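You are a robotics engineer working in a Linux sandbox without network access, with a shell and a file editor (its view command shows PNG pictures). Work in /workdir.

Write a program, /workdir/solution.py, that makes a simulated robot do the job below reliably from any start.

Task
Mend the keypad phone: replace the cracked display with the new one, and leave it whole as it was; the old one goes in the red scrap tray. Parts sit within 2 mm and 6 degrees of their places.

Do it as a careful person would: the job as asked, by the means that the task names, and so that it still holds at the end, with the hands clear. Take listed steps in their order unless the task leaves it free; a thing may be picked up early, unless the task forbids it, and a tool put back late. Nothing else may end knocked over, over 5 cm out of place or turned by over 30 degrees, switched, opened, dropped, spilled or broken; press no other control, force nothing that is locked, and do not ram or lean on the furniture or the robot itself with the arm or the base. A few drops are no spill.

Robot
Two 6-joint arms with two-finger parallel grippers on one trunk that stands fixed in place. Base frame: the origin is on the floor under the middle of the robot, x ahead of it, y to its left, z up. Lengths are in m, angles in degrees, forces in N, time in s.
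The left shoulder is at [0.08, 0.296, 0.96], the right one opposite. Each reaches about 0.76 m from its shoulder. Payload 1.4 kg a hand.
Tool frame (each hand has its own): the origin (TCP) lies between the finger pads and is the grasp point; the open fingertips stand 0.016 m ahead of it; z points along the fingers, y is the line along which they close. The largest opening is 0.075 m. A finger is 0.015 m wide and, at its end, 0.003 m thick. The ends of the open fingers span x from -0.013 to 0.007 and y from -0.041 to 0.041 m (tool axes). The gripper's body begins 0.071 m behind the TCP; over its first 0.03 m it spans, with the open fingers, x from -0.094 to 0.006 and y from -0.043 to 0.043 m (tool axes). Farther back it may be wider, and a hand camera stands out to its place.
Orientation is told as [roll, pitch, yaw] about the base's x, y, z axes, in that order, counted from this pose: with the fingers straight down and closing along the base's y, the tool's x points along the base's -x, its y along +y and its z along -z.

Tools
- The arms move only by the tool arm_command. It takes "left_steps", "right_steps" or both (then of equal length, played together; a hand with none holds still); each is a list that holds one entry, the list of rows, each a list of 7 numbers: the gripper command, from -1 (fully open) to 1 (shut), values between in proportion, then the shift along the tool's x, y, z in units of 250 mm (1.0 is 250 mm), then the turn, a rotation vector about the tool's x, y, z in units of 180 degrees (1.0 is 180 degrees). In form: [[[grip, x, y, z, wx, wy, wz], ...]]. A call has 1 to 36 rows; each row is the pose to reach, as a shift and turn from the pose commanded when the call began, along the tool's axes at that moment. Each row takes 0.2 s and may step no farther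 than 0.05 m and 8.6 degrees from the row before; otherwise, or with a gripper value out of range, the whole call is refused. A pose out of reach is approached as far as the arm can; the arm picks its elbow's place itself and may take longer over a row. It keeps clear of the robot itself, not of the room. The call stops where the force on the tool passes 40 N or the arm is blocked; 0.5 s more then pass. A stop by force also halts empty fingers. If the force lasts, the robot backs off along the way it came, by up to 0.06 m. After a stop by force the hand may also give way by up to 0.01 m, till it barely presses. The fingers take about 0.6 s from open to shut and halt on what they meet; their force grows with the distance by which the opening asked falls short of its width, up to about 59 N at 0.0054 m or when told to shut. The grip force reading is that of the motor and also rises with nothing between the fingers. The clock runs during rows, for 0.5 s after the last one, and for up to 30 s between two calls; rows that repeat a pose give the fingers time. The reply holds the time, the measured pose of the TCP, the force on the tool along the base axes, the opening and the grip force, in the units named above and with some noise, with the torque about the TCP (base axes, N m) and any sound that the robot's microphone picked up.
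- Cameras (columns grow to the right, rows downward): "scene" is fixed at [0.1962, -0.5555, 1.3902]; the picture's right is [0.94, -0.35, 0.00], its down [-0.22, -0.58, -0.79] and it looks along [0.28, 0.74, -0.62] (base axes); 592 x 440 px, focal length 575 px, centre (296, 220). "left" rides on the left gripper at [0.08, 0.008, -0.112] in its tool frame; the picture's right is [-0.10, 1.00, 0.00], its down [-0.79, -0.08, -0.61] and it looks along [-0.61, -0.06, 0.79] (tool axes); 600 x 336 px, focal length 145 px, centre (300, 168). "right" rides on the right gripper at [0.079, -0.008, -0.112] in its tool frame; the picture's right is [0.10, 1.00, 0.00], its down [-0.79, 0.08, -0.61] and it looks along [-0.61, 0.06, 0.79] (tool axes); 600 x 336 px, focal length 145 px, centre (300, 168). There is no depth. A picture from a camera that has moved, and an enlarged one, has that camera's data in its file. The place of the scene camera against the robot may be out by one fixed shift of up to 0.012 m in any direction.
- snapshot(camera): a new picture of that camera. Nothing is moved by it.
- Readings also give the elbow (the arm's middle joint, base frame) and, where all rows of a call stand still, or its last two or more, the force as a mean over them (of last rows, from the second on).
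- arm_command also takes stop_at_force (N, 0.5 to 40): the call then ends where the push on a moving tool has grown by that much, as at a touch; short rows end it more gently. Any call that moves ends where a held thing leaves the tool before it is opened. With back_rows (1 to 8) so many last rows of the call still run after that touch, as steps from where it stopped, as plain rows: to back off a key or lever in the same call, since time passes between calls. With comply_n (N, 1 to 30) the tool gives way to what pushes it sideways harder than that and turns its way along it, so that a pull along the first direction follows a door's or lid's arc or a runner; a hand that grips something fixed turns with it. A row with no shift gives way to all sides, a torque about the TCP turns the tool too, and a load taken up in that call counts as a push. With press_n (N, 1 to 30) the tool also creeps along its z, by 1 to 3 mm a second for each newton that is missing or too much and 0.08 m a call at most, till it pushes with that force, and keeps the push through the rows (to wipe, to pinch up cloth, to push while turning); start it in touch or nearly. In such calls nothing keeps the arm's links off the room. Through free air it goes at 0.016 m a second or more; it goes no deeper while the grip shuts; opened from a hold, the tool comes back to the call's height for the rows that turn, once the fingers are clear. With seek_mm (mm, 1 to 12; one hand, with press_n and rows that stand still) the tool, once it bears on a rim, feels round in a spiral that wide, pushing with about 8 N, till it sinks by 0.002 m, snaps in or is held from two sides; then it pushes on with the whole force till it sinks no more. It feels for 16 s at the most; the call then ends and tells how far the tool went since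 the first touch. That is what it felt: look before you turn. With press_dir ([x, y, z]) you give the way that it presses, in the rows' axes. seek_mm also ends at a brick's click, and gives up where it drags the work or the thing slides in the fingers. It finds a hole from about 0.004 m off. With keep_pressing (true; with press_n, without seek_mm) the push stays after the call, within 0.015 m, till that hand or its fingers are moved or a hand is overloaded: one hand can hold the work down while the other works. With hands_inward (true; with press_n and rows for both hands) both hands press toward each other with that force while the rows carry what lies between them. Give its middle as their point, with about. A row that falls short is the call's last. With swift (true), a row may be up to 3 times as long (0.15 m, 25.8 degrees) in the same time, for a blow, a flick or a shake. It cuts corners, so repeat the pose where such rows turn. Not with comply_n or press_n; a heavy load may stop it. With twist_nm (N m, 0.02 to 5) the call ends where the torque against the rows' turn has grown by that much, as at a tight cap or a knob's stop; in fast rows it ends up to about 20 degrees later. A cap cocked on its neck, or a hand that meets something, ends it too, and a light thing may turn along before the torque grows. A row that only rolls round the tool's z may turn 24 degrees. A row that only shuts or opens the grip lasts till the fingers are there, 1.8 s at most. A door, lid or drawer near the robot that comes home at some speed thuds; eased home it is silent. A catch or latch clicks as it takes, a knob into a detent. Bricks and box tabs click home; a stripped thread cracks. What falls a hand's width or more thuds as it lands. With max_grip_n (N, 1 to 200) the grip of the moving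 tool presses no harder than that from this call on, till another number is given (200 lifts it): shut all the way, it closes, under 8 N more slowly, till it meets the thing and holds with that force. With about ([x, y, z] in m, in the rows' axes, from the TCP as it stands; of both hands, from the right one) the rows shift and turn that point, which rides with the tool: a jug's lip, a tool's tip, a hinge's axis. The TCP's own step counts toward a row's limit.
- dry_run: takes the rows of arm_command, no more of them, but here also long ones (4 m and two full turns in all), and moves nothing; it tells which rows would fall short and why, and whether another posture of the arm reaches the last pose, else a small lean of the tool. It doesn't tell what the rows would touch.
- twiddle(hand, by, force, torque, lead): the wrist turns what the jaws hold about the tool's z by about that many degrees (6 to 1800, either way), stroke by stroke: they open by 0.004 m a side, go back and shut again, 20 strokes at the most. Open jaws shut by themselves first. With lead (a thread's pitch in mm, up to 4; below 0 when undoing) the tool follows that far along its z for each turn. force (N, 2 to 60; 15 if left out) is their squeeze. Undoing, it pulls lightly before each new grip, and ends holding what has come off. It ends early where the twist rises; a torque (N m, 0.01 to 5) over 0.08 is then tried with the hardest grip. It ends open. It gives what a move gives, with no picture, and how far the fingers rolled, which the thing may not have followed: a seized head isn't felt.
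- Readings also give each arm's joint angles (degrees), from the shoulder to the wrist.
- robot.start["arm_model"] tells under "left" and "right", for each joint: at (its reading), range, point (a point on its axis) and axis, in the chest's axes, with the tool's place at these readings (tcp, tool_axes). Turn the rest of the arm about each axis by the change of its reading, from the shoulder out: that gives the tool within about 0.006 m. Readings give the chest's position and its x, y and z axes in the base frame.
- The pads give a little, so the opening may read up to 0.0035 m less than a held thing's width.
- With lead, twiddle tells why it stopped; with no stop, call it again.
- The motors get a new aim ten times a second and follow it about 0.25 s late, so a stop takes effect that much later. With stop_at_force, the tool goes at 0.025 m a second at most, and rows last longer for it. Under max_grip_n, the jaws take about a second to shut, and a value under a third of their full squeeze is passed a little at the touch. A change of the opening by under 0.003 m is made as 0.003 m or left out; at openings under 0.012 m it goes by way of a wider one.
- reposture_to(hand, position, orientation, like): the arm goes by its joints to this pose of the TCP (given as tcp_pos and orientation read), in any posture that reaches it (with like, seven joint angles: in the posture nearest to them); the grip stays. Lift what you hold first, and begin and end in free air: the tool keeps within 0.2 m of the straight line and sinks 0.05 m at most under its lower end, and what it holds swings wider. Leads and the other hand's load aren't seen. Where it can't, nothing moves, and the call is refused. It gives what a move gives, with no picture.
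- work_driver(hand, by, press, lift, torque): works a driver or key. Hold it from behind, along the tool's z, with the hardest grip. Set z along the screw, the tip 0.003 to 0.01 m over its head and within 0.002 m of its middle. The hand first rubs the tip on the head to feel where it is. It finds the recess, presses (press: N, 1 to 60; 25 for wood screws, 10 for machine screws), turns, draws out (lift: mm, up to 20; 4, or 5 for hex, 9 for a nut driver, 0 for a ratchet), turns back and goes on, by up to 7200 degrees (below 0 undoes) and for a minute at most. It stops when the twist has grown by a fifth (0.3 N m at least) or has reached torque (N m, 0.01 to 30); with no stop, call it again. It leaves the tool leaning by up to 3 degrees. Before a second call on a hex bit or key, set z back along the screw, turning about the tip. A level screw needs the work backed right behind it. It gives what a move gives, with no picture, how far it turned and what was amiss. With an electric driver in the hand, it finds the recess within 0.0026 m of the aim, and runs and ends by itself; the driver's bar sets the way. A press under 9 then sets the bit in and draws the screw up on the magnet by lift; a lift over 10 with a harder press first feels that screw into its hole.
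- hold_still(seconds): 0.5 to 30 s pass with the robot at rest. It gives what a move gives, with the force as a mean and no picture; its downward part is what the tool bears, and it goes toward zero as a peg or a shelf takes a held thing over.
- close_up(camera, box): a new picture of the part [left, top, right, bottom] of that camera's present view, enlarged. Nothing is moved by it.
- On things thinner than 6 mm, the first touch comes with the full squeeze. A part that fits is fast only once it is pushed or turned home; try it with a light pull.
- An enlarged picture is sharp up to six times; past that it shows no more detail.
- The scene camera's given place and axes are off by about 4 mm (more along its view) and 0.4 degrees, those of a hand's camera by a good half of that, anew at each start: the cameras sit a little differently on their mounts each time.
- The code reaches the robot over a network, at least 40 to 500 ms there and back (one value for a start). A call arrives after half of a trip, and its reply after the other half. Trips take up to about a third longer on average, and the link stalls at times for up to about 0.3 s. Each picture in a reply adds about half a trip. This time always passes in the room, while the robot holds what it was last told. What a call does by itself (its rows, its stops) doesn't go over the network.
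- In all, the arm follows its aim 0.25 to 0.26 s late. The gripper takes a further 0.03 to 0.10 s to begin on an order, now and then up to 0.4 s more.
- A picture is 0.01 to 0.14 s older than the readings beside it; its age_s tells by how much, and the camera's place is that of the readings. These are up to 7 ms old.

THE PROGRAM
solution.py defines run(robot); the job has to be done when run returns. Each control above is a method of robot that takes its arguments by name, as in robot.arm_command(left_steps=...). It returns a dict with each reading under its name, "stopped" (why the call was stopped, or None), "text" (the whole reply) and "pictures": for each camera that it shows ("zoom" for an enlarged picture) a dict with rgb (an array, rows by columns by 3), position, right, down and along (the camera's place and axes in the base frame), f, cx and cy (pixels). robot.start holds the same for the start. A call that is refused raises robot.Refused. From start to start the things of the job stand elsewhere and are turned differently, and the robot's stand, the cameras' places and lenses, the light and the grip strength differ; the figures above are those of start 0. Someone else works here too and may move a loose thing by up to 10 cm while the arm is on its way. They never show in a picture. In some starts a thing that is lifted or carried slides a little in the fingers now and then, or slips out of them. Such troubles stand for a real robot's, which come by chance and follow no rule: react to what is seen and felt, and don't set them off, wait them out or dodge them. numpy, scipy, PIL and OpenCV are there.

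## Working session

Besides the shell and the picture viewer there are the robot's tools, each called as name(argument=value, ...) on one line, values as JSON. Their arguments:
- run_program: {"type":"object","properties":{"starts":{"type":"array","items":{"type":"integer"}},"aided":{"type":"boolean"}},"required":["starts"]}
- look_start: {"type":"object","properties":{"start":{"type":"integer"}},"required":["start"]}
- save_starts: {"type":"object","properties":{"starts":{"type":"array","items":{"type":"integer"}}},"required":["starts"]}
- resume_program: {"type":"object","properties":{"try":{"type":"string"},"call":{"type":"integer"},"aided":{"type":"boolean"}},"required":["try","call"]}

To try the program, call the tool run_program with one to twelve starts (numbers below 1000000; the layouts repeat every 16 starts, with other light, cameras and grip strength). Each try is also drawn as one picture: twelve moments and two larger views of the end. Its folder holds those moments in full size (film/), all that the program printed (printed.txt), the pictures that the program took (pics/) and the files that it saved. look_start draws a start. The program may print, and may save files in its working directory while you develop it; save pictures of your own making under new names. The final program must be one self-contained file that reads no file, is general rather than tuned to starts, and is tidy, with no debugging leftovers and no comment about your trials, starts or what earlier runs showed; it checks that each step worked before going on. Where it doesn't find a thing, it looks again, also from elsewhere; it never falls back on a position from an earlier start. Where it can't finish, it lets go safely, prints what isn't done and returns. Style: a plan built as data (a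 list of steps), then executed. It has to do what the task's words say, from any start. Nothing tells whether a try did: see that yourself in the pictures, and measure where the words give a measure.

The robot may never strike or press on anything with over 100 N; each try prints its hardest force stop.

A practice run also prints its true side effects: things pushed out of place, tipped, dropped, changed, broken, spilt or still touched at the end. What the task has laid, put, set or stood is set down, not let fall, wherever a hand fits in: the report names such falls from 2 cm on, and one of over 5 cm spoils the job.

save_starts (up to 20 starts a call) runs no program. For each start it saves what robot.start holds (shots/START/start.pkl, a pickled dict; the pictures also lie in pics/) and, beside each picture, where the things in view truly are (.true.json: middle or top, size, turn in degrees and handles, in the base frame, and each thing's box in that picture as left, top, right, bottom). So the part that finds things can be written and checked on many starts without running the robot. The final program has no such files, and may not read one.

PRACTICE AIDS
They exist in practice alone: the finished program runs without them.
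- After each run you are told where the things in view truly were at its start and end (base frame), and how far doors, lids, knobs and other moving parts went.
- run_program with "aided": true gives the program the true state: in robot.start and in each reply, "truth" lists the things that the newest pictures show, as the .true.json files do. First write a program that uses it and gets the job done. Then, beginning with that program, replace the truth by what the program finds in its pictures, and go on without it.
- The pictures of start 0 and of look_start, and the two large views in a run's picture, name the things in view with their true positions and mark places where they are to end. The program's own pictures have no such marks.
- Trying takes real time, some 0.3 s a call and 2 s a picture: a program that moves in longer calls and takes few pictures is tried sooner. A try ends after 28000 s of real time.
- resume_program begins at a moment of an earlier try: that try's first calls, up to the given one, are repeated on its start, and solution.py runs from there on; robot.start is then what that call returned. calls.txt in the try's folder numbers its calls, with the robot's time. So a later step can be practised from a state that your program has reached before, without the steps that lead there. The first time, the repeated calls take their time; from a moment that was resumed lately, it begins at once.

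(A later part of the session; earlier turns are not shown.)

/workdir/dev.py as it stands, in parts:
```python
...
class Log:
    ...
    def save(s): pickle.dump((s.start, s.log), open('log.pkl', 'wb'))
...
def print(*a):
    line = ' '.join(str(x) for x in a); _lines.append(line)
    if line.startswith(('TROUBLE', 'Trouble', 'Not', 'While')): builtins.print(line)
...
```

run_program(starts=[192,193,194,195,196,197,198,199,200,204,205,206])

```text
start 192: the program ran to its end; ended at 898 s after 461 calls; force stops 0; side effects: none; picture: runs/068_start192/film.png
truly, at the start (base frame, m): new display middle [0.478, 0.289, 0.755], turned -99.0 degrees; keypad middle [0.5, 0.11, 0.775], turned -90.0 degrees; keypad phone body middle [0.5, 0.135, 0.766], turned -90.0 degrees; blue front cover middle [0.5, 0.135, 0.774], turned -90.0 degrees; yellow guard middle [0.5, 0.188, 0.773], turned -90.0 degrees; yellow guard middle [0.5, 0.082, 0.773], turned -90.0 degrees; cracked display middle [0.5, 0.159, 0.771], turned -90.0 degrees; red scrap tray inside top [0.52, -0.165, 0.744], turned -90.0 degrees; display rest board middle [0.478, 0.289, 0.746], turned -103.0 degrees; red scrap tray middle [0.52, -0.165, 0.751], turned -90.0 degrees; phone repair leaflet middle [0.696, 0.065, 0.873], turned -90.0 degrees
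truly, at the end (base frame, m): new display middle [0.5, 0.159, 0.771], turned -90.0 degrees; keypad middle [0.5, 0.11, 0.775], turned -90.0 degrees; keypad phone body middle [0.5, 0.135, 0.766], turned -90.0 degrees; steel retainer middle [0.5, 0.155, 0.772], turned -90.0 degrees; blue front cover middle [0.5, 0.135, 0.774], turned -90.0 degrees; yellow guard middle [0.5, 0.188, 0.773], turned -90.0 degrees; yellow guard middle [0.5, 0.082, 0.773], turned -90.0 degrees; cracked display middle [0.518, -0.167, 0.746], turned -90.0 degrees; red scrap tray inside top [0.52, -0.165, 0.744], turned -90.0 degrees; aluminium plunger middle [0.396, -0.491, 0.781], turned -90.0 degrees; aluminium plunger middle [0.396, -0.543, 0.781], turned -90.0 degrees; display rest board middle [0.478, 0.289, 0.746], turned -103.0 degrees; aluminium plunger middle [0.452, -0.543, 0.781], turned -90.0 degrees; green cartridge middle [0.508, -0.491, 0.789], turned -90.0 degrees; cartridge board middle [0.48, -0.515, 0.749], turned -90.0 degrees; blue cartridge middle [0.564, -0.491, 0.789], turned -90.0 degrees
Done: the phone is whole with the new display, and the cracked one is in the tray.

start 193: the program ran to its end; ended at 552 s after 372 calls; force stops 0; side effects: none; picture: runs/068_start193/film.png
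truly, at the start (base frame, m): new display middle [0.291, 0.145, 0.755], turned -80.0 degrees; keypad middle [0.4, 0.06, 0.775], turned -90.0 degrees; keypad phone body middle [0.4, 0.085, 0.766], turned -90.0 degrees; steel retainer middle [0.4, 0.105, 0.772], turned -90.0 degrees; blue front cover middle [0.4, 0.085, 0.774], turned -90.0 degrees; yellow guard middle [0.4, 0.138, 0.773], turned -90.0 degrees; yellow guard middle [0.4, 0.032, 0.773], turned -90.0 degrees; cracked display middle [0.4, 0.109, 0.771], turned -90.0 degrees; red scrap tray inside top [0.42, -0.215, 0.744], turned -90.0 degrees; display rest board middle [0.291, 0.145, 0.746], turned -84.0 degrees; red scrap tray middle [0.42, -0.215, 0.751], turned -90.0 degrees; phone repair leaflet middle [0.58, 0.083, 0.873], turned -94.0 degrees
truly, at the end (base frame, m): new display middle [0.4, 0.109, 0.771], turned -90.0 degrees; keypad middle [0.4, 0.06, 0.775], turned -90.0 degrees; keypad phone body middle [0.4, 0.085, 0.766], turned -90.0 degrees; steel retainer middle [0.4, 0.105, 0.772], turned -90.0 degrees; blue front cover middle [0.4, 0.085, 0.774], turned -90.0 degrees; yellow guard middle [0.4, 0.138, 0.773], turned -90.0 degrees; yellow guard middle [0.4, 0.032, 0.773], turned -90.0 degrees; cracked display middle [0.42, -0.216, 0.746], turned -90.0 degrees; red scrap tray inside top [0.42, -0.215, 0.744], turned -90.0 degrees; aluminium plunger middle [0.296, -0.541, 0.781], turned -90.0 degrees; aluminium plunger middle [0.352, -0.541, 0.781], turned -90.0 degrees; green cartridge middle [0.408, -0.541, 0.789], turned -90.0 degrees; red scrap tray middle [0.42, -0.215, 0.751], turned -90.0 degrees; aluminium plunger middle [0.296, -0.593, 0.781], turned -90.0 degrees; display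 rest board middle [0.291, 0.145, 0.746], turned -84.0 degrees; aluminium plunger middle [0.352, -0.593, 0.781], turned -90.0 degrees
Done: the phone is whole with the new display, and the cracked one is in the tray.

start 194: the program ran to its end; ended at 696 s after 422 calls; force stops 0; side effects: none; picture: runs/068_start194/film.png
truly, at the start (base frame, m): new display middle [0.278, 0.222, 0.755], turned -68.0 degrees; keypad middle [0.4, 0.06, 0.775], turned -90.0 degrees; keypad phone body middle [0.4, 0.085, 0.766], turned -90.0 degrees; blue front cover middle [0.4, 0.085, 0.774], turned -90.0 degrees; yellow guard middle [0.4, 0.138, 0.773], turned -90.0 degrees; yellow guard middle [0.4, 0.032, 0.773], turned -90.0 degrees; cracked display middle [0.4, 0.109, 0.771], turned -90.0 degrees; red scrap tray inside top [0.42, -0.215, 0.744], turned -90.0 degrees; display rest board middle [0.278, 0.222, 0.746], turned -72.0 degrees; phone repair leaflet middle [0.578, 0.081, 0.873], turned -87.0 degrees; red scrap tray middle [0.42, -0.215, 0.751], turned -90.0 degrees
truly, at the end (base frame, m): new display middle [0.4, 0.109, 0.771], turned -90.0 degrees; keypad middle [0.4, 0.06, 0.775], turned -90.0 degrees; keypad phone body middle [0.4, 0.085, 0.766], turned -90.0 degrees; steel retainer middle [0.4, 0.104, 0.772], turned -90.0 degrees; blue front cover middle [0.4, 0.085, 0.774], turned -90.0 degrees; yellow guard middle [0.4, 0.138, 0.773], turned -90.0 degrees; yellow guard middle [0.4, 0.032, 0.773], turned -90.0 degrees; cracked display middle [0.421, -0.215, 0.746], turned -90.0 degrees; red scrap tray inside top [0.42, -0.215, 0.744], turned -90.0 degrees; display rest board middle [0.278, 0.222, 0.746], turned -72.0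 degrees; aluminium plunger middle [0.296, -0.541, 0.781], turned -90.0 degrees; aluminium plunger middle [0.352, -0.541, 0.781], turned -90.0 degrees; green cartridge middle [0.408, -0.541, 0.789], turned -90.0 degrees; red scrap tray middle [0.42, -0.215, 0.751], turned -90.0 degrees; aluminium plunger middle [0.296, -0.593, 0.781], turned -90.0 degrees; aluminium plunger middle [0.352, -0.593, 0.781], turned -90.0 degrees
Done: the phone is whole with the new display, and the cracked one is in the tray.

start 195: the program ran to its end; ended at 664 s after 426 calls; force stops 0; side effects: none; picture: runs/068_start195/film.png
truly, at the start (base frame, m): new display middle [0.274, 0.233, 0.755], turned -69.0 degrees; keypad middle [0.4, 0.01, 0.775], turned -90.0 degrees; keypad phone body middle [0.4, 0.035, 0.766], turned -90.0 degrees; steel retainer middle [0.4, 0.055, 0.772], turned -90.0 degrees; blue front cover middle [0.4, 0.035, 0.774], turned -90.0 degrees; yellow guard middle [0.4, 0.088, 0.773], turned -90.0 degrees; yellow guard middle [0.4, -0.018, 0.773], turned -90.0 degrees; cracked display middle [0.4, 0.059, 0.771], turned -90.0 degrees; red scrap tray inside top [0.42, -0.265, 0.744], turned -90.0 degrees; red scrap tray middle [0.42, -0.265, 0.751], turned -90.0 degrees; display rest board middle [0.274, 0.233, 0.746], turned -73.0 degrees; phone repair leaflet middle [0.557, 0.075, 0.873], turned -89.0 degrees
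truly, at the end (base frame, m): new display middle [0.4, 0.059, 0.771], turned -90.0 degrees; keypad middle [0.4, 0.01, 0.775], turned -90.0 degrees; keypad phone body middle [0.4, 0.035, 0.766], turned -90.0 degrees; steel retainer middle [0.4, 0.055, 0.772], turned -90.0 degrees; blue front cover middle [0.4, 0.035, 0.774], turned -90.0 degrees; yellow guard middle [0.4, 0.088, 0.773], turned -90.0 degrees; yellow guard middle [0.4, -0.018, 0.773], turned -90.0 degrees; cracked display middle [0.419, -0.266, 0.746], turned -90.0 degrees; red scrap tray inside top [0.421, -0.265, 0.744], turned -90.0 degrees; display rest board middle [0.274, 0.233, 0.746], turned -73.0 degrees; red scrap tray middle [0.421, -0.265, 0.751], turned -90.0 degrees; aluminium plunger middle [0.296, -0.591, 0.781], turned -90.0 degrees; aluminium plunger middle [0.352, -0.591, 0.781], turned -90.0 degrees; green cartridge middle [0.408, -0.591, 0.789], turned -90.0 degrees; aluminium plunger middle [0.296, -0.643, 0.781], turned -90.0 degrees; aluminium plunger middle [0.352, -0.643, 0.781], turned -90.0 degrees
Done: the phone is whole with the new display, and the cracked one is in the tray.

start 196: the program ran to its end; ended at 889 s after 506 calls; force stops 0; side effects: none; picture: runs/068_start196/film.png
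truly, at the start (base frame, m): new display middle [0.509, 0.215, 0.755], turned -119.0 degrees; keypad middle [0.5, 0.01, 0.775], turned -90.0 degrees; keypad phone body middle [0.5, 0.035, 0.766], turned -90.0 degrees; blue front cover middle [0.5, 0.035, 0.774], turned -90.0 degrees; yellow guard middle [0.5, 0.088, 0.773], turned -90.0 degrees; yellow guard middle [0.5, -0.018, 0.773], turned -90.0 degrees; cracked display middle [0.5, 0.059, 0.771], turned -90.0 degrees; red scrap tray inside top [0.52, -0.265, 0.744], turned -90.0 degrees; red scrap tray middle [0.52, -0.265, 0.751], turned -90.0 degrees; display rest board middle [0.509, 0.215, 0.746], turned -123.0 degrees; phone repair leaflet middle [0.688, 0.001, 0.873], turned -90.0 degrees
truly, at the end (base frame, m): new display middle [0.5, 0.059, 0.771], turned -90.0 degrees; keypad middle [0.5, 0.01, 0.775], turned -90.0 degrees; keypad phone body middle [0.5, 0.035, 0.766], turned -90.0 degrees; blue front cover middle [0.5, 0.035, 0.774], turned -90.0 degrees; yellow guard middle [0.5, 0.088, 0.773], turned -90.0 degrees; yellow guard middle [0.5, -0.018, 0.773], turned -90.0 degrees; cracked display middle [0.517, -0.265, 0.746], turned -90.0 degrees; red scrap tray inside top [0.52, -0.265, 0.744], turned -90.0 degrees; aluminium plunger middle [0.396, -0.591, 0.781], turned -90.0 degrees; aluminium plunger middle [0.452, -0.591, 0.781], turned -90.0 degrees; red scrap tray middle [0.52, -0.265, 0.751], turned -90.0 degrees; aluminium plunger middle [0.396, -0.643, 0.781], turned -90.0 degrees; display rest board middle [0.509, 0.215, 0.746], turned -123.0 degrees; green cartridge middle [0.508, -0.591, 0.789], turned -90.0 degrees; aluminium plunger middle [0.452, -0.643, 0.781], turned -90.0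 degrees; cartridge board middle [0.48, -0.615, 0.749], turned -90.0 degrees
Trouble in put on new display: the new display did not go home
Trouble in put on new display: the new display did not go home
Done: the phone is whole with the new display, and the cracked one is in the tray.

start 197: the program ran to its end; ended at 771 s after 425 calls; force stops 0; side effects: none; picture: runs/068_start197/film.png
truly, at the start (base frame, m): new display middle [0.389, 0.213, 0.755], turned -91.0 degrees; keypad middle [0.45, -0.04, 0.775], turned -90.0 degrees; keypad phone body middle [0.45, -0.015, 0.766], turned -90.0 degrees; steel retainer middle [0.45, 0.004, 0.772], turned -90.0 degrees; blue front cover middle [0.45, -0.015, 0.774], turned -90.0 degrees; yellow guard middle [0.45, 0.038, 0.773], turned -90.0 degrees; yellow guard middle [0.45, -0.068, 0.773], turned -90.0 degrees; cracked display middle [0.45, 0.009, 0.771], turned -90.0 degrees; red scrap tray inside top [0.47, -0.315, 0.744], turned -90.0 degrees; display rest board middle [0.389, 0.213, 0.746], turned -95.0 degrees; phone repair leaflet middle [0.612, -0.005, 0.873], turned -92.0 degrees; red scrap tray middle [0.47, -0.315, 0.751], turned -90.0 degrees
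truly, at the end (base frame, m): new display middle [0.45, 0.009, 0.771], turned -90.0 degrees; keypad middle [0.45, -0.04, 0.775], turned -90.0 degrees; keypad phone body middle [0.45, -0.015, 0.766], turned -90.0 degrees; steel retainer middle [0.45, 0.004, 0.772], turned -90.0 degrees; blue front cover middle [0.45, -0.015, 0.774], turned -90.0 degrees; yellow guard middle [0.45, 0.038, 0.773], turned -90.0 degrees; yellow guard middle [0.45, -0.068, 0.773], turned -90.0 degrees; cracked display middle [0.471, -0.315, 0.746], turned -90.0 degrees; red scrap tray inside top [0.47, -0.315, 0.744], turned -90.0 degrees; display rest board middle [0.389, 0.213, 0.746], turned -95.0 degrees; red scrap tray middle [0.47, -0.315, 0.751], turned -90.0 degrees; aluminium plunger middle [0.346, -0.641, 0.781], turned -90.0 degrees; aluminium plunger middle [0.402, -0.641, 0.781], turned -90.0 degrees; green cartridge middle [0.458, -0.641, 0.789], turned -90.0 degrees; aluminium plunger middle [0.346, -0.693, 0.781], turned -90.0 degrees; aluminium plunger middle [0.402, -0.693, 0.781], turned -90.0 degrees
Done: the phone is whole with the new display, and the cracked one is in the tray.

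start 198: the program ran to its end; ended at 771 s after 475 calls; force stops 0; side effects: none; picture: runs/068_start198/film.png
truly, at the start (base frame, m): new display middle [0.402, 0.251, 0.755], turned -102.0 degrees; keypad middle [0.5, 0.11, 0.775], turned -90.0 degrees; keypad phone body middle [0.5, 0.135, 0.766], turned -90.0 degrees; steel retainer middle [0.5, 0.155, 0.772], turned -90.0 degrees; blue front cover middle [0.5, 0.135, 0.774], turned -90.0 degrees; yellow guard middle [0.5, 0.188, 0.773], turned -90.0 degrees; yellow guard middle [0.5, 0.082, 0.773], turned -90.0 degrees; cracked display middle [0.5, 0.159, 0.771], turned -90.0 degrees; red scrap tray inside top [0.52, -0.165, 0.744], turned -90.0 degrees; display rest board middle [0.402, 0.251, 0.746], turned -106.0 degrees; phone repair leaflet middle [0.671, 0.146, 0.873], turned -92.0 degrees; red scrap tray middle [0.52, -0.165, 0.751], turned -90.0 degrees
truly, at the end (base frame, m): new display middle [0.5, 0.159, 0.771], turned -90.0 degrees; keypad middle [0.5, 0.11, 0.775], turned -90.0 degrees; keypad phone body middle [0.5, 0.135, 0.766], turned -90.0 degrees; steel retainer middle [0.5, 0.155, 0.772], turned -90.0 degrees; blue front cover middle [0.5, 0.135, 0.774], turned -90.0 degrees; yellow guard middle [0.5, 0.188, 0.773], turned -90.0 degrees; yellow guard middle [0.5, 0.082, 0.773], turned -90.0 degrees; cracked display middle [0.521, -0.165, 0.746], turned -90.0 degrees; red scrap tray inside top [0.52, -0.165, 0.744], turned -90.0 degrees; aluminium plunger middle [0.396, -0.491, 0.781], turned -90.0 degrees; display rest board middle [0.402, 0.251, 0.746], turned -106.0 degrees; aluminium plunger middle [0.452, -0.491, 0.781], turned -90.0 degrees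; aluminium plunger middle [0.396, -0.543, 0.781], turned -90.0 degrees; aluminium plunger middle [0.452, -0.543, 0.781], turned -90.0 degrees; green cartridge middle [0.508, -0.491, 0.789], turned -90.0 degrees; cartridge board middle [0.48, -0.515, 0.749], turned -90.0 degrees
Trouble in scrap cracked display: the cracked display slipped out of the fingers
Done: the phone is whole with the new display, and the cracked one is in the tray.

start 199: the program ran to its end; ended at 638 s after 406 calls; force stops 0; side effects: none; picture: runs/068_start199/film.png
truly, at the start (base frame, m): new display middle [0.394, 0.247, 0.755], turned -89.0 degrees; keypad middle [0.4, 0.01, 0.775], turned -90.0 degrees; keypad phone body middle [0.4, 0.035, 0.766], turned -90.0 degrees; blue front cover middle [0.4, 0.035, 0.774], turned -90.0 degrees; yellow guard middle [0.4, 0.088, 0.773], turned -90.0 degrees; yellow guard middle [0.4, -0.018, 0.773], turned -90.0 degrees; cracked display middle [0.4, 0.059, 0.771], turned -90.0 degrees; red scrap tray inside top [0.42, -0.265, 0.744], turned -90.0 degrees; red scrap tray middle [0.42, -0.265, 0.751], turned -90.0 degrees; display rest board middle [0.394, 0.247, 0.746], turned -93.0 degrees; phone repair leaflet middle [0.575, 0.058, 0.873], turned -91.0 degrees
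truly, at the end (base frame, m): new display middle [0.4, 0.059, 0.771], turned -90.0 degrees; keypad middle [0.4, 0.01, 0.775], turned -90.0 degrees; keypad phone body middle [0.4, 0.035, 0.766], turned -90.0 degrees; steel retainer middle [0.4, 0.054, 0.772], turned -90.0 degrees; blue front cover middle [0.4, 0.035, 0.774], turned -90.0 degrees; yellow guard middle [0.4, 0.088, 0.773], turned -90.0 degrees; yellow guard middle [0.4, -0.018, 0.773], turned -90.0 degrees; cracked display middle [0.419, -0.265, 0.746], turned -90.0 degrees; red scrap tray inside top [0.42, -0.265, 0.744], turned -90.0 degrees; display rest board middle [0.394, 0.247, 0.746], turned -93.0 degrees; red scrap tray middle [0.42, -0.265, 0.751], turned -90.0 degrees; aluminium plunger middle [0.296, -0.591, 0.781], turned -90.0 degrees; aluminium plunger middle [0.352, -0.591, 0.781], turned -90.0 degrees; green cartridge middle [0.408, -0.591, 0.789], turned -90.0 degrees; aluminium plunger middle [0.296, -0.643, 0.781], turned -90.0 degrees; aluminium plunger middle [0.352, -0.643, 0.781], turned -90.0 degrees
Done: the phone is whole with the new display, and the cracked one is in the tray.

start 200: the program ran to its end; ended at 660 s after 421 calls; force stops 0; side effects: none; picture: runs/068_start200/film.png
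truly, at the start (base frame, m): new display middle [0.344, 0.187, 0.755], turned -70.0 degrees; keypad middle [0.45, 0.06, 0.775], turned -90.0 degrees; keypad phone body middle [0.45, 0.085, 0.766], turned -90.0 degrees; steel retainer middle [0.45, 0.104, 0.772], turned -90.0 degrees; blue front cover middle [0.45, 0.085, 0.774], turned -90.0 degrees; yellow guard middle [0.45, 0.138, 0.773], turned -90.0 degrees; yellow guard middle [0.45, 0.032, 0.773], turned -90.0 degrees; cracked display middle [0.45, 0.109, 0.771], turned -90.0 degrees; red scrap tray inside top [0.47, -0.215, 0.744], turned -90.0 degrees; display rest board middle [0.344, 0.187, 0.746], turned -74.0 degrees; red scrap tray middle [0.47, -0.215, 0.751], turned -90.0 degrees; phone repair leaflet middle [0.618, 0.109, 0.873], turned -94.0 degrees
truly, at the end (base frame, m): new display middle [0.45, 0.109, 0.771], turned -90.0 degrees; keypad middle [0.45, 0.06, 0.775], turned -90.0 degrees; keypad phone body middle [0.45, 0.085, 0.766], turned -90.0 degrees; steel retainer middle [0.45, 0.104, 0.772], turned -90.0 degrees; blue front cover middle [0.45, 0.085, 0.774], turned -90.0 degrees; yellow guard middle [0.45, 0.138, 0.773], turned -90.0 degrees; yellow guard middle [0.45, 0.032, 0.773], turned -90.0 degrees; cracked display middle [0.469, -0.216, 0.746], turned -90.0 degrees; red scrap tray inside top [0.47, -0.215, 0.744], turned -90.0 degrees; aluminium plunger middle [0.346, -0.541, 0.781], turned -90.0 degrees; display rest board middle [0.344, 0.187, 0.746], turned -74.0 degrees; aluminium plunger middle [0.402, -0.541, 0.781], turned -90.0 degrees; aluminium plunger middle [0.346, -0.593, 0.781], turned -90.0 degrees; green cartridge middle [0.458, -0.541, 0.789], turned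 -90.0 degrees; aluminium plunger middle [0.402, -0.593, 0.781], turned -90.0 degrees; red scrap tray middle [0.47, -0.215, 0.751], turned -90.0 degrees
Done: the phone is whole with the new display, and the cracked one is in the tray.

start 204: the program ran to its end; ended at 870 s after 440 calls; force stops 0; side effects: none; picture: runs/068_start204/film.png
truly, at the start (base frame, m): new display middle [0.538, 0.374, 0.755], turned -86.0 degrees; keypad middle [0.55, 0.11, 0.775], turned -90.0 degrees; keypad phone body middle [0.55, 0.135, 0.766], turned -90.0 degrees; blue front cover middle [0.55, 0.135, 0.774], turned -90.0 degrees; yellow guard middle [0.55, 0.188, 0.773], turned -90.0 degrees; yellow guard middle [0.55, 0.082, 0.773], turned -90.0 degrees; cracked display middle [0.55, 0.159, 0.771], turned -90.0 degrees; red scrap tray inside top [0.57, -0.165, 0.744], turned -90.0 degrees; display rest board middle [0.538, 0.374, 0.746], turned -90.0 degrees; red scrap tray middle [0.57, -0.165, 0.751], turned -90.0 degrees; phone repair leaflet middle [0.727, 0.186, 0.873], turned -94.0 degrees
truly, at the end (base frame, m): new display middle [0.55, 0.159, 0.771], turned -90.0 degrees; keypad middle [0.55, 0.11, 0.775], turned -90.0 degrees; keypad phone body middle [0.55, 0.135, 0.766], turned -90.0 degrees; steel retainer middle [0.55, 0.155, 0.772], turned -90.0 degrees; blue front cover middle [0.55, 0.135, 0.774], turned -90.0 degrees; yellow guard middle [0.55, 0.188, 0.773], turned -90.0 degrees; yellow guard middle [0.55, 0.082, 0.773], turned -90.0 degrees; cracked display middle [0.574, -0.165, 0.746], turned 0.0 degrees; red scrap tray inside top [0.57, -0.165, 0.744], turned -90.0 degrees; aluminium plunger middle [0.446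, -0.491, 0.781], turned -90.0 degrees; aluminium plunger middle [0.446, -0.543, 0.781], turned -90.0 degrees; aluminium plunger middle [0.502, -0.491, 0.781], turned -90.0 degrees; display rest board middle [0.538, 0.374, 0.746], turned -90.0 degrees; aluminium plunger middle [0.502, -0.543, 0.781], turned -90.0 degrees; green cartridge middle [0.558, -0.491, 0.789], turned -90.0 degrees; cartridge board middle [0.53, -0.515, 0.749], turned -90.0 degrees
Done: the phone is whole with the new display, and the cracked one is in the tray.

start 205: the program ran to its end; ended at 776 s after 460 calls; force stops 0; side effects: none; picture: runs/068_start205/film.png
truly, at the start (base frame, m): new display middle [0.406, 0.118, 0.755], turned -91.0 degrees; keypad middle [0.45, -0.09, 0.775], turned -90.0 degrees; keypad phone body middle [0.45, -0.065, 0.766], turned -90.0 degrees; blue front cover middle [0.45, -0.065, 0.774], turned -90.0 degrees; yellow guard middle [0.45, -0.012, 0.773], turned -90.0 degrees; yellow guard middle [0.45, -0.118, 0.773], turned -90.0 degrees; cracked display middle [0.45, -0.041, 0.771], turned -90.0 degrees; red scrap tray inside top [0.47, -0.365, 0.744], turned -90.0 degrees; display rest board middle [0.406, 0.118, 0.746], turned -95.0 degrees; red scrap tray middle [0.47, -0.365, 0.751], turned -90.0 degrees; phone repair leaflet middle [0.635, -0.048, 0.873], turned -90.0 degrees
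truly, at the end (base frame, m): new display middle [0.45, -0.041, 0.771], turned -90.0 degrees; keypad middle [0.45, -0.09, 0.775], turned -90.0 degrees; keypad phone body middle [0.45, -0.065, 0.766], turned -90.0 degrees; steel retainer middle [0.45, -0.045, 0.772], turned -90.0 degrees; blue front cover middle [0.45, -0.065, 0.774], turned -90.0 degrees; yellow guard middle [0.45, -0.012, 0.773], turned -90.0 degrees; yellow guard middle [0.45, -0.118, 0.773], turned -90.0 degrees; cracked display middle [0.471, -0.364, 0.746], turned -90.0 degrees; red scrap tray inside top [0.47, -0.365, 0.744], turned -90.0 degrees; red scrap tray middle [0.47, -0.365, 0.751], turned -90.0 degrees; display rest board middle [0.406, 0.118, 0.746], turned -95.0 degrees; aluminium plunger middle [0.346, -0.691, 0.781], turned -90.0 degrees; aluminium plunger middle [0.402, -0.691, 0.781], turned -90.0 degrees; green cartridge middle [0.458, -0.691, 0.789], turned -90.0 degrees; aluminium plunger middle [0.346, -0.743, 0.781], turned -90.0 degrees; aluminium plunger middle [0.402, -0.743, 0.781], turned -90.0 degrees
Trouble in scrap cracked display: the fingers missed the cracked display
Done: the phone is whole with the new display, and the cracked one is in the tray.

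start 206: the program ran to its end; ended at 762 s after 421 calls; force stops 0; side effects: none; picture: runs/068_start206/film.png
truly, at the start (base frame, m): new display middle [0.308, 0.246, 0.755], turned -105.0 degrees; keypad middle [0.4, 0.06, 0.775], turned -90.0 degrees; keypad phone body middle [0.4, 0.085, 0.766], turned -90.0 degrees; blue front cover middle [0.4, 0.085, 0.774], turned -90.0 degrees; yellow guard middle [0.4, 0.138, 0.773], turned -90.0 degrees; yellow guard middle [0.4, 0.032, 0.773], turned -90.0 degrees; cracked display middle [0.4, 0.109, 0.771], turned -90.0 degrees; red scrap tray inside top [0.42, -0.215, 0.744], turned -90.0 degrees; display rest board middle [0.308, 0.246, 0.746], turned -109.0 degrees; phone repair leaflet middle [0.575, 0.095, 0.873], turned -84.0 degrees; red scrap tray middle [0.42, -0.215, 0.751], turned -90.0 degrees
truly, at the end (base frame, m): new display middle [0.4, 0.109, 0.771], turned -90.0 degrees; keypad middle [0.4, 0.06, 0.775], turned -90.0 degrees; keypad phone body middle [0.4, 0.085, 0.766], turned -90.0 degrees; steel retainer middle [0.4, 0.105, 0.772], turned -90.0 degrees; blue front cover middle [0.4, 0.085, 0.774], turned -90.0 degrees; yellow guard middle [0.4, 0.138, 0.773], turned -90.0 degrees; yellow guard middle [0.4, 0.032, 0.773], turned -90.0 degrees; cracked display middle [0.422, -0.214, 0.746], turned -90.0 degrees; red scrap tray inside top [0.42, -0.215, 0.744], turned -90.0 degrees; display rest board middle [0.308, 0.246, 0.746], turned -109.0 degrees; aluminium plunger middle [0.296, -0.541, 0.781], turned -90.0 degrees; aluminium plunger middle [0.352, -0.541, 0.781], turned -90.0 degrees; green cartridge middle [0.408, -0.541, 0.789], turned -90.0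 degrees; aluminium plunger middle [0.296, -0.593, 0.781], turned -90.0 degrees; red scrap tray middle [0.42, -0.215, 0.751], turned -90.0 degrees; aluminium plunger middle [0.352, -0.593, 0.781], turned -90.0 degrees
Done: the phone is whole with the new display, and the cracked one is in the tray.
```

```bash
cd /workdir && cmp solution.py runs/068_start192/solution.py && echo same && for d in runs/068_*; do echo "$d: $(grep -c Trouble $d/printed.txt) troubles, $(tail -1 $d/printed.txt | cut -c1-20)"; done; ls runs/068_start196 runs/068_start196/film
```

```text
same
runs/068_start192: 0 troubles, Done: the phone is w
runs/068_start193: 0 troubles, Done: the phone is w
runs/068_start194: 0 troubles, Done: the phone is w
runs/068_start195: 0 troubles, Done: the phone is w
runs/068_start196: 2 troubles, Done: the phone is w
runs/068_start197: 0 troubles, Done: the phone is w
runs/068_start198: 1 troubles, Done: the phone is w
runs/068_start199: 0 troubles, Done: the phone is w
runs/068_start200: 0 troubles, Done: the phone is w
runs/068_start204: 0 troubles, Done: the phone is w
runs/068_start205: 1 troubles, Done: the phone is w
runs/068_start206: 0 troubles, Done: the phone is w
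runs/068_start196:
calls.txt
film
film.png
pics
printed.txt
solution.py

runs/068_start196/film:
00_0s.png
01_42s.png
02_80s.png
03_122s.png
04_156s.png
05_221s.png
06_274s.png
07_381s.png
08_476s.png
09_653s.png
10_763s.png
11_889s.png
```

View /workdir/runs/068_start196/film.png

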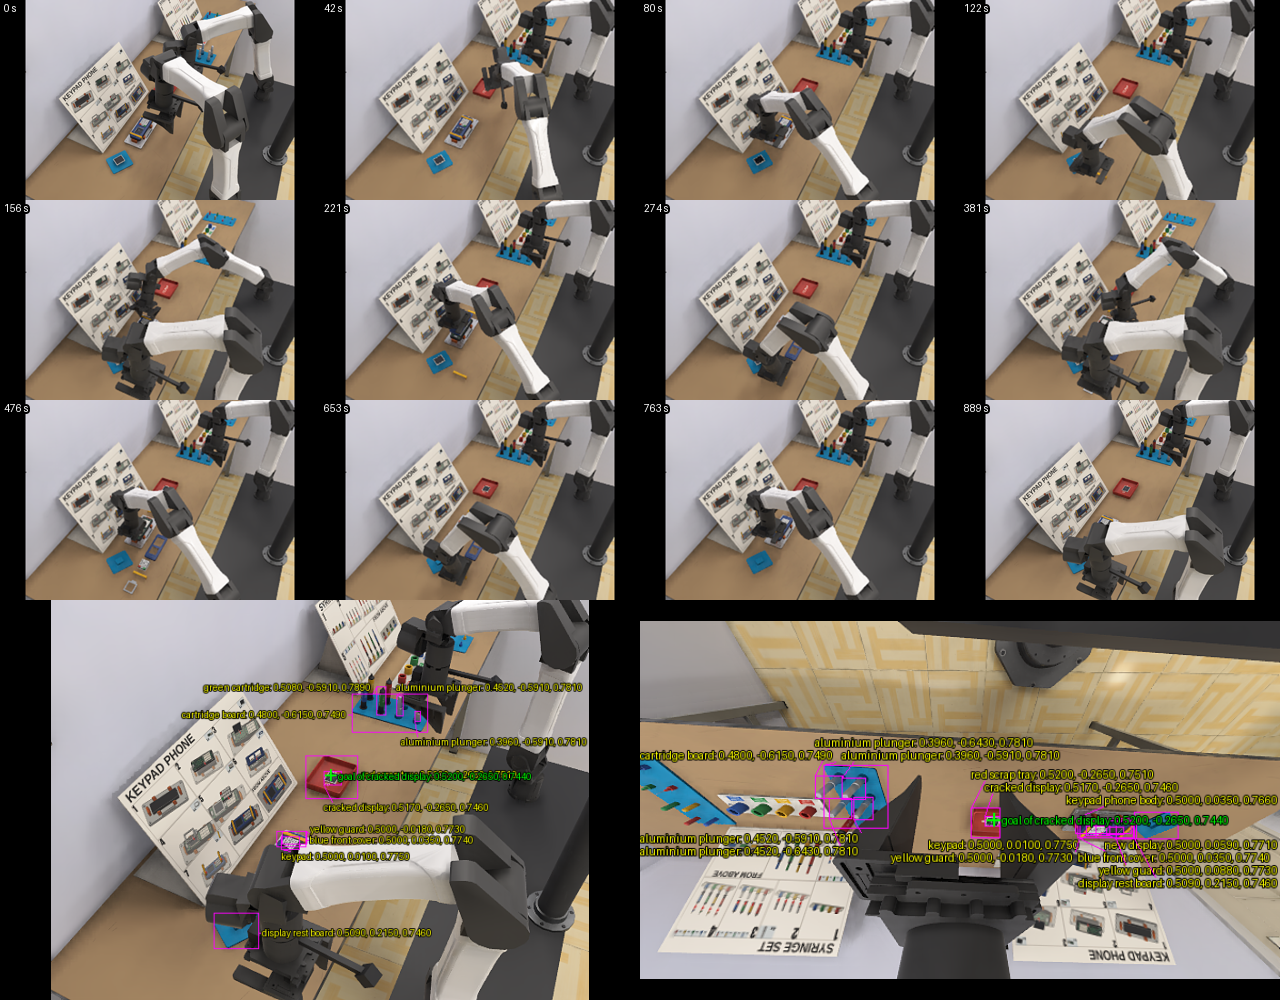

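View /workdir/runs/068_start198/film.png

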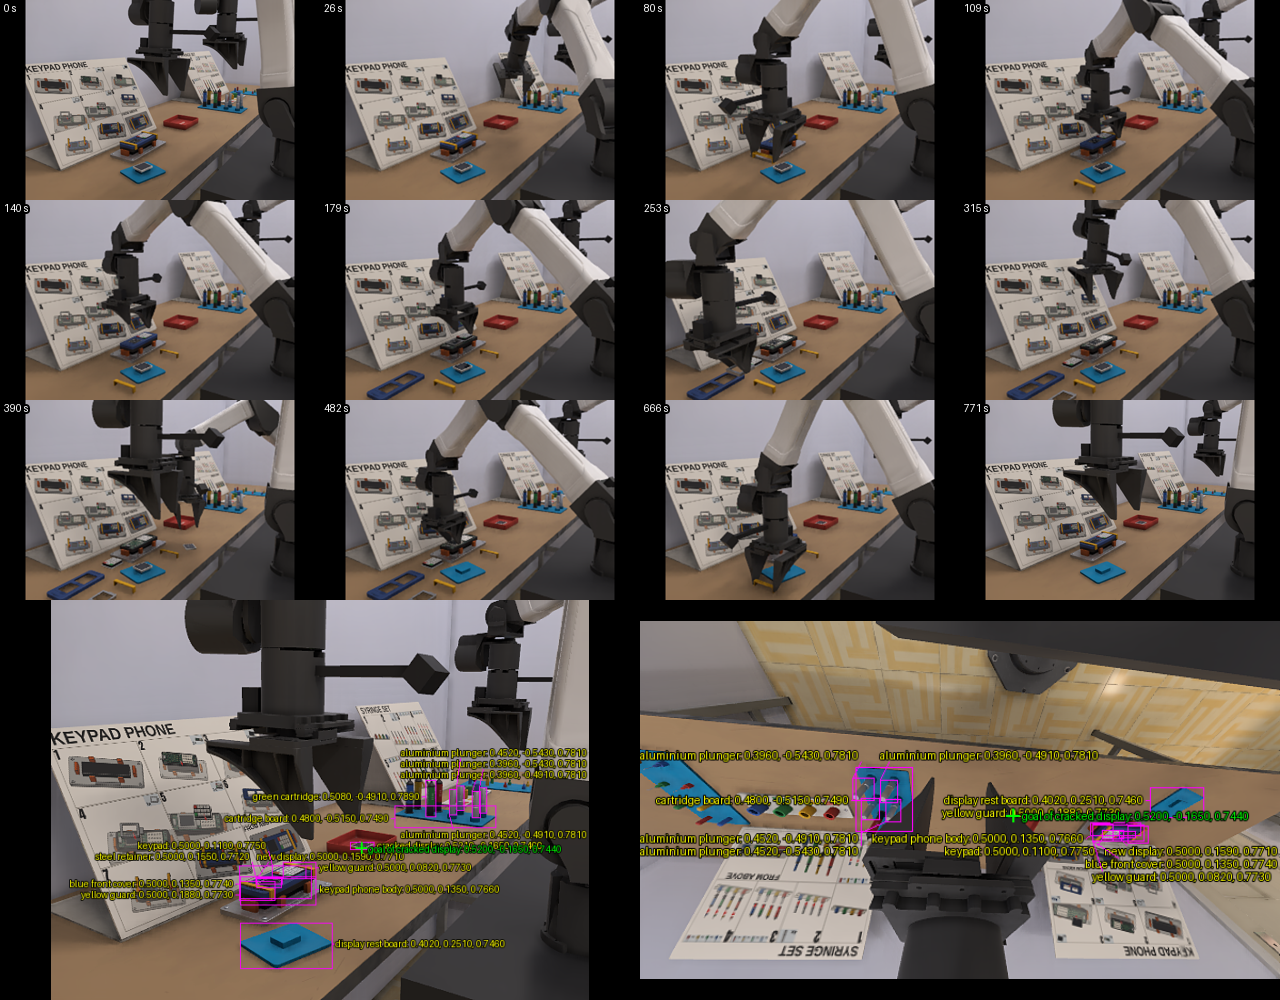

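```bash
cd /workdir && grep -n -i "snap\b\|pop" runs/068_start196/calls.txt | cut -c1-140 | head -20; head -5 runs/068_start196/calls.txt | cut -c1-160; python3 - <<'EOF'
import glob
from PIL import Image, ImageDraw
fs=sorted(glob.glob('runs/068_start196/pics/*.png')+glob.glob('runs/068_start196/pics/*.jpg'))
print(len(fs), fs[-3:])
n=len(fs); pick=[fs[int(n*f)] for f in (.66,.69,.72,.75,.77,.79,.81,.83)]+[fs[-5]]
W=Image.new('RGB',(1800,1008))
for i,f in enumerate(pick):
    im=Image.open(f).convert('RGB').resize((600,336)); ImageDraw.Draw(im).text((4,4),f.split('/')[-1],fill=(255,255,0)); W.paste(im,(i%3*600,i//3*336))
W.save('m.png')
EOF
```

```text
1 3.1 s arm_command
2 5.3 s arm_command
3 5.6 s snapshot
4 6.6 s close_up
5 9.9 s arm_command
172 ['runs/068_start196/pics/554_zoom.png', 'runs/068_start196/pics/555_zoom.png', 'runs/068_start196/pics/556_zoom.png']
```

View /workdir/m.png

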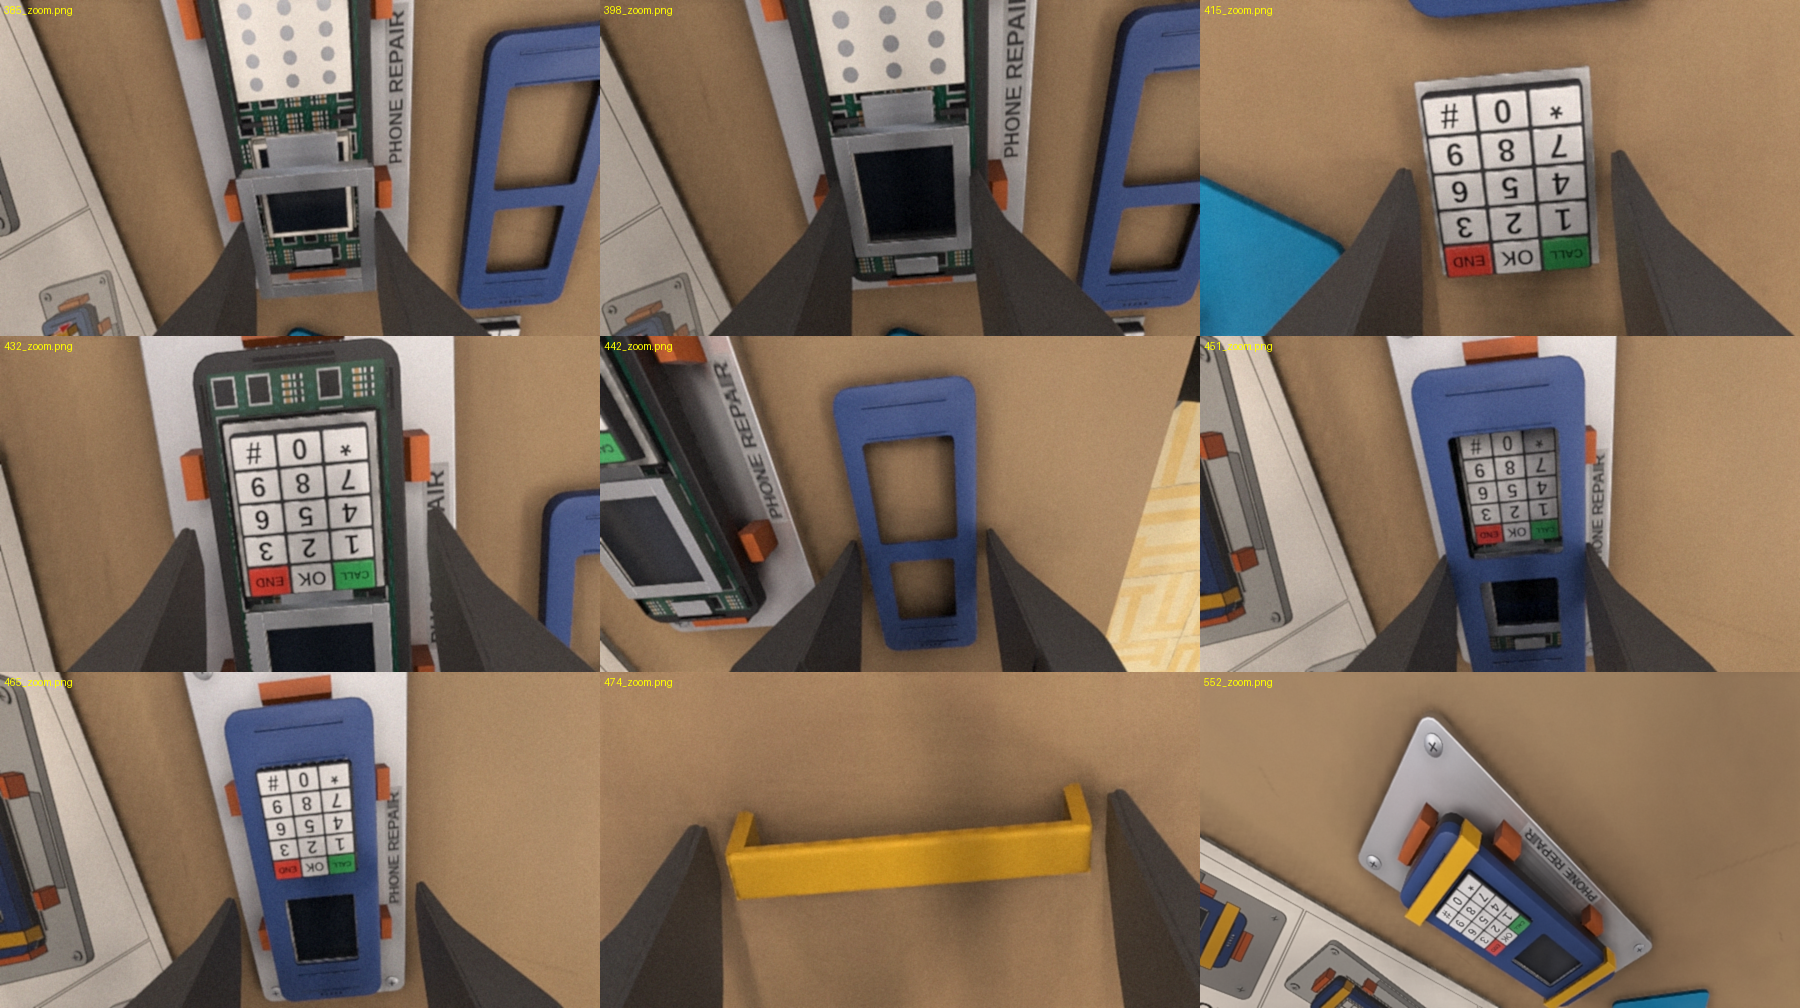

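run_program(starts=[201,202,203,207])

```text
start 201: the program ran to its end; ended at 748 s after 479 calls; force stops 0; side effects: none; picture: runs/069_start201/film.png
truly, at the start (base frame, m): new display middle [0.38, 0.249, 0.755], turned -54.0 degrees; keypad middle [0.4, 0.01, 0.775], turned -90.0 degrees; keypad phone body middle [0.4, 0.035, 0.766], turned -90.0 degrees; blue front cover middle [0.4, 0.035, 0.774], turned -90.0 degrees; yellow guard middle [0.4, 0.088, 0.773], turned -90.0 degrees; yellow guard middle [0.4, -0.018, 0.773], turned -90.0 degrees; cracked display middle [0.4, 0.059, 0.771], turned -90.0 degrees; red scrap tray inside top [0.42, -0.265, 0.744], turned -90.0 degrees; display rest board middle [0.38, 0.249, 0.746], turned -58.0 degrees; red scrap tray middle [0.42, -0.265, 0.751], turned -90.0 degrees; phone repair leaflet middle [0.578, 0.036, 0.873], turned -86.0 degrees
truly, at the end (base frame, m): new display middle [0.4, 0.059, 0.771], turned -90.0 degrees; keypad middle [0.4, 0.01, 0.775], turned -90.0 degrees; keypad phone body middle [0.4, 0.035, 0.766], turned -90.0 degrees; steel retainer middle [0.4, 0.055, 0.772], turned -90.0 degrees; blue front cover middle [0.4, 0.035, 0.774], turned -90.0 degrees; yellow guard middle [0.4, 0.088, 0.773], turned -90.0 degrees; yellow guard middle [0.4, -0.018, 0.773], turned -90.0 degrees; cracked display middle [0.42, -0.263, 0.746], turned -90.0 degrees; red scrap tray inside top [0.42, -0.265, 0.744], turned -90.0 degrees; display rest board middle [0.38, 0.249, 0.746], turned -58.0 degrees; red scrap tray middle [0.42, -0.265, 0.751], turned -90.0 degrees; aluminium plunger middle [0.296, -0.591, 0.781], turned -90.0 degrees; aluminium plunger middle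 [0.352, -0.591, 0.781], turned -90.0 degrees; green cartridge middle [0.408, -0.591, 0.789], turned -90.0 degrees; aluminium plunger middle [0.296, -0.643, 0.781], turned -90.0 degrees; blue cartridge middle [0.464, -0.591, 0.789], turned -90.0 degrees
Trouble in scrap cracked display: the fingers missed the cracked display
Done: the phone is whole with the new display, and the cracked one is in the tray.

start 202: the program ran to its end; ended at 826 s after 513 calls; force stops 0; side effects: none; picture: runs/069_start202/film.png
truly, at the start (base frame, m): new display middle [0.388, 0.253, 0.755], turned -94.0 degrees; keypad middle [0.5, 0.11, 0.775], turned -90.0 degrees; keypad phone body middle [0.5, 0.135, 0.766], turned -90.0 degrees; blue front cover middle [0.5, 0.135, 0.774], turned -90.0 degrees; yellow guard middle [0.5, 0.188, 0.773], turned -90.0 degrees; yellow guard middle [0.5, 0.082, 0.773], turned -90.0 degrees; cracked display middle [0.5, 0.159, 0.771], turned -90.0 degrees; red scrap tray inside top [0.52, -0.165, 0.744], turned -90.0 degrees; display rest board middle [0.388, 0.253, 0.746], turned -98.0 degrees; red scrap tray middle [0.52, -0.165, 0.751], turned -90.0 degrees; phone repair leaflet middle [0.668, 0.198, 0.873], turned -90.0 degrees
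truly, at the end (base frame, m): new display middle [0.5, 0.159, 0.771], turned -90.0 degrees; keypad middle [0.5, 0.11, 0.775], turned -90.0 degrees; keypad phone body middle [0.5, 0.135, 0.766], turned -90.0 degrees; steel retainer middle [0.5, 0.155, 0.772], turned -90.0 degrees; blue front cover middle [0.5, 0.135, 0.774], turned -90.0 degrees; yellow guard middle [0.5, 0.188, 0.773], turned -90.0 degrees; yellow guard middle [0.5, 0.082, 0.773], turned -90.0 degrees; cracked display middle [0.521, -0.165, 0.746], turned -90.0 degrees; red scrap tray inside top [0.52, -0.165, 0.744], turned -90.0 degrees; display rest board middle [0.388, 0.253, 0.746], turned -98.0 degrees; aluminium plunger middle [0.396, -0.491, 0.781], turned -90.0 degrees; aluminium plunger middle [0.396, -0.543, 0.781], turned -90.0 degrees; aluminium plunger middle [0.452, -0.491, 0.781], turned -90.0 degrees; aluminium plunger middle [0.452, -0.543, 0.781], turned -90.0 degrees; green cartridge middle [0.508, -0.491, 0.789], turned -90.0 degrees; cartridge board middle [0.48, -0.515, 0.749], turned -90.0 degrees
Trouble in put on retainer: the retainer was not where it had been
Trouble in put on retainer: the retainer would not go into its seat
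Done: the phone is whole with the new display, and the cracked one is in the tray.

start 203: the program ran to its end; ended at 735 s after 490 calls; force stops 0; side effects: none; picture: runs/069_start203/film.png
truly, at the start (base frame, m): new display middle [0.344, 0.187, 0.755], turned -89.0 degrees; keypad middle [0.45, 0.01, 0.775], turned -90.0 degrees; keypad phone body middle [0.45, 0.035, 0.766], turned -90.0 degrees; blue front cover middle [0.45, 0.035, 0.774], turned -90.0 degrees; yellow guard middle [0.45, 0.088, 0.773], turned -90.0 degrees; yellow guard middle [0.45, -0.018, 0.773], turned -90.0 degrees; cracked display middle [0.45, 0.059, 0.771], turned -90.0 degrees; red scrap tray inside top [0.47, -0.265, 0.744], turned -90.0 degrees; display rest board middle [0.344, 0.187, 0.746], turned -93.0 degrees; red scrap tray middle [0.47, -0.265, 0.751], turned -90.0 degrees; phone repair leaflet middle [0.628, 0.09, 0.873], turned -84.0 degrees
truly, at the end (base frame, m): new display middle [0.45, 0.059, 0.771], turned -90.0 degrees; keypad middle [0.45, 0.01, 0.775], turned -90.0 degrees; keypad phone body middle [0.45, 0.035, 0.766], turned -90.0 degrees; blue front cover middle [0.45, 0.035, 0.774], turned -90.0 degrees; yellow guard middle [0.45, 0.088, 0.773], turned -90.0 degrees; yellow guard middle [0.45, -0.018, 0.773], turned -90.0 degrees; cracked display middle [0.471, -0.264, 0.746], turned -90.0 degrees; red scrap tray inside top [0.47, -0.265, 0.744], turned -90.0 degrees; display rest board middle [0.344, 0.187, 0.746], turned -93.0 degrees; aluminium plunger middle [0.346, -0.591, 0.781], turned -90.0 degrees; red scrap tray middle [0.47, -0.265, 0.751], turned -90.0 degrees; aluminium plunger middle [0.402, -0.591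, 0.781], turned -90.0 degrees; green cartridge middle [0.458, -0.591, 0.789], turned -90.0 degrees; aluminium plunger middle [0.346, -0.643, 0.781], turned -90.0 degrees; aluminium plunger middle [0.402, -0.643, 0.781], turned -90.0 degrees; cartridge board middle [0.43, -0.615, 0.749], turned -90.0 degrees
Done: the phone is whole with the new display, and the cracked one is in the tray.

start 207: the program ran to its end; ended at 680 s after 443 calls; force stops 0; side effects: none; picture: runs/069_start207/film.png
truly, at the start (base frame, m): new display middle [0.344, 0.105, 0.755], turned -117.0 degrees; keypad middle [0.45, -0.04, 0.775], turned -90.0 degrees; keypad phone body middle [0.45, -0.015, 0.766], turned -90.0 degrees; blue front cover middle [0.45, -0.015, 0.774], turned -90.0 degrees; yellow guard middle [0.45, 0.038, 0.773], turned -90.0 degrees; yellow guard middle [0.45, -0.068, 0.773], turned -90.0 degrees; cracked display middle [0.45, 0.009, 0.771], turned -90.0 degrees; red scrap tray inside top [0.47, -0.315, 0.744], turned -90.0 degrees; display rest board middle [0.344, 0.105, 0.746], turned -121.0 degrees; red scrap tray middle [0.47, -0.315, 0.751], turned -90.0 degrees; phone repair leaflet middle [0.635, -0.012, 0.873], turned -87.0 degrees
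truly, at the end (base frame, m): new display middle [0.45, 0.009, 0.771], turned -90.0 degrees; keypad middle [0.45, -0.04, 0.775], turned -90.0 degrees; keypad phone body middle [0.45, -0.015, 0.766], turned -90.0 degrees; steel retainer middle [0.45, 0.004, 0.772], turned -90.0 degrees; blue front cover middle [0.45, -0.015, 0.774], turned -90.0 degrees; yellow guard middle [0.45, 0.038, 0.773], turned -90.0 degrees; yellow guard middle [0.45, -0.068, 0.773], turned -90.0 degrees; cracked display middle [0.47, -0.315, 0.746], turned -90.0 degrees; red scrap tray inside top [0.47, -0.315, 0.744], turned -90.0 degrees; red scrap tray middle [0.47, -0.315, 0.751], turned -90.0 degrees; display rest board middle [0.344, 0.105, 0.746], turned -121.0 degrees; aluminium plunger middle [0.346, -0.641, 0.781], turned -90.0 degrees; aluminium plunger middle [0.402, -0.641, 0.781], turned -90.0 degrees; green cartridge middle [0.458, -0.641, 0.789], turned -90.0 degrees; aluminium plunger middle [0.346, -0.693, 0.781], turned -90.0 degrees; aluminium plunger middle [0.402, -0.693, 0.781], turned -90.0 degrees
Done: the phone is whole with the new display, and the cracked one is in the tray.
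```

```bash
cd /workdir && cmp solution.py runs/069_start207/solution.py && echo same; python3 - <<'EOF'
import glob
from PIL import Image, ImageDraw
W=Image.new('RGB',(1800,1008)); i=0
for run,fr in (('069_start203',(.66,.70,.74,.78,.82,.975)),('069_start202',(.48,.52,.56,.60,.64,.68,.72,.76,.80,.975))):
    fs=sorted(glob.glob('runs/%s/pics/*.png'%run)); n=len(fs)
    for f in [fs[int(n*x)] for x in fr]:
        im=Image.open(f).convert('RGB').resize((450,252)); ImageDraw.Draw(im).text((4,4),run[-3:]+' '+f.split('/')[-1],fill=(255,255,0)); W.paste(im,(i%4*450,i//4*252)); i+=1
W.save('m.png')
EOF
```

```text
same
```

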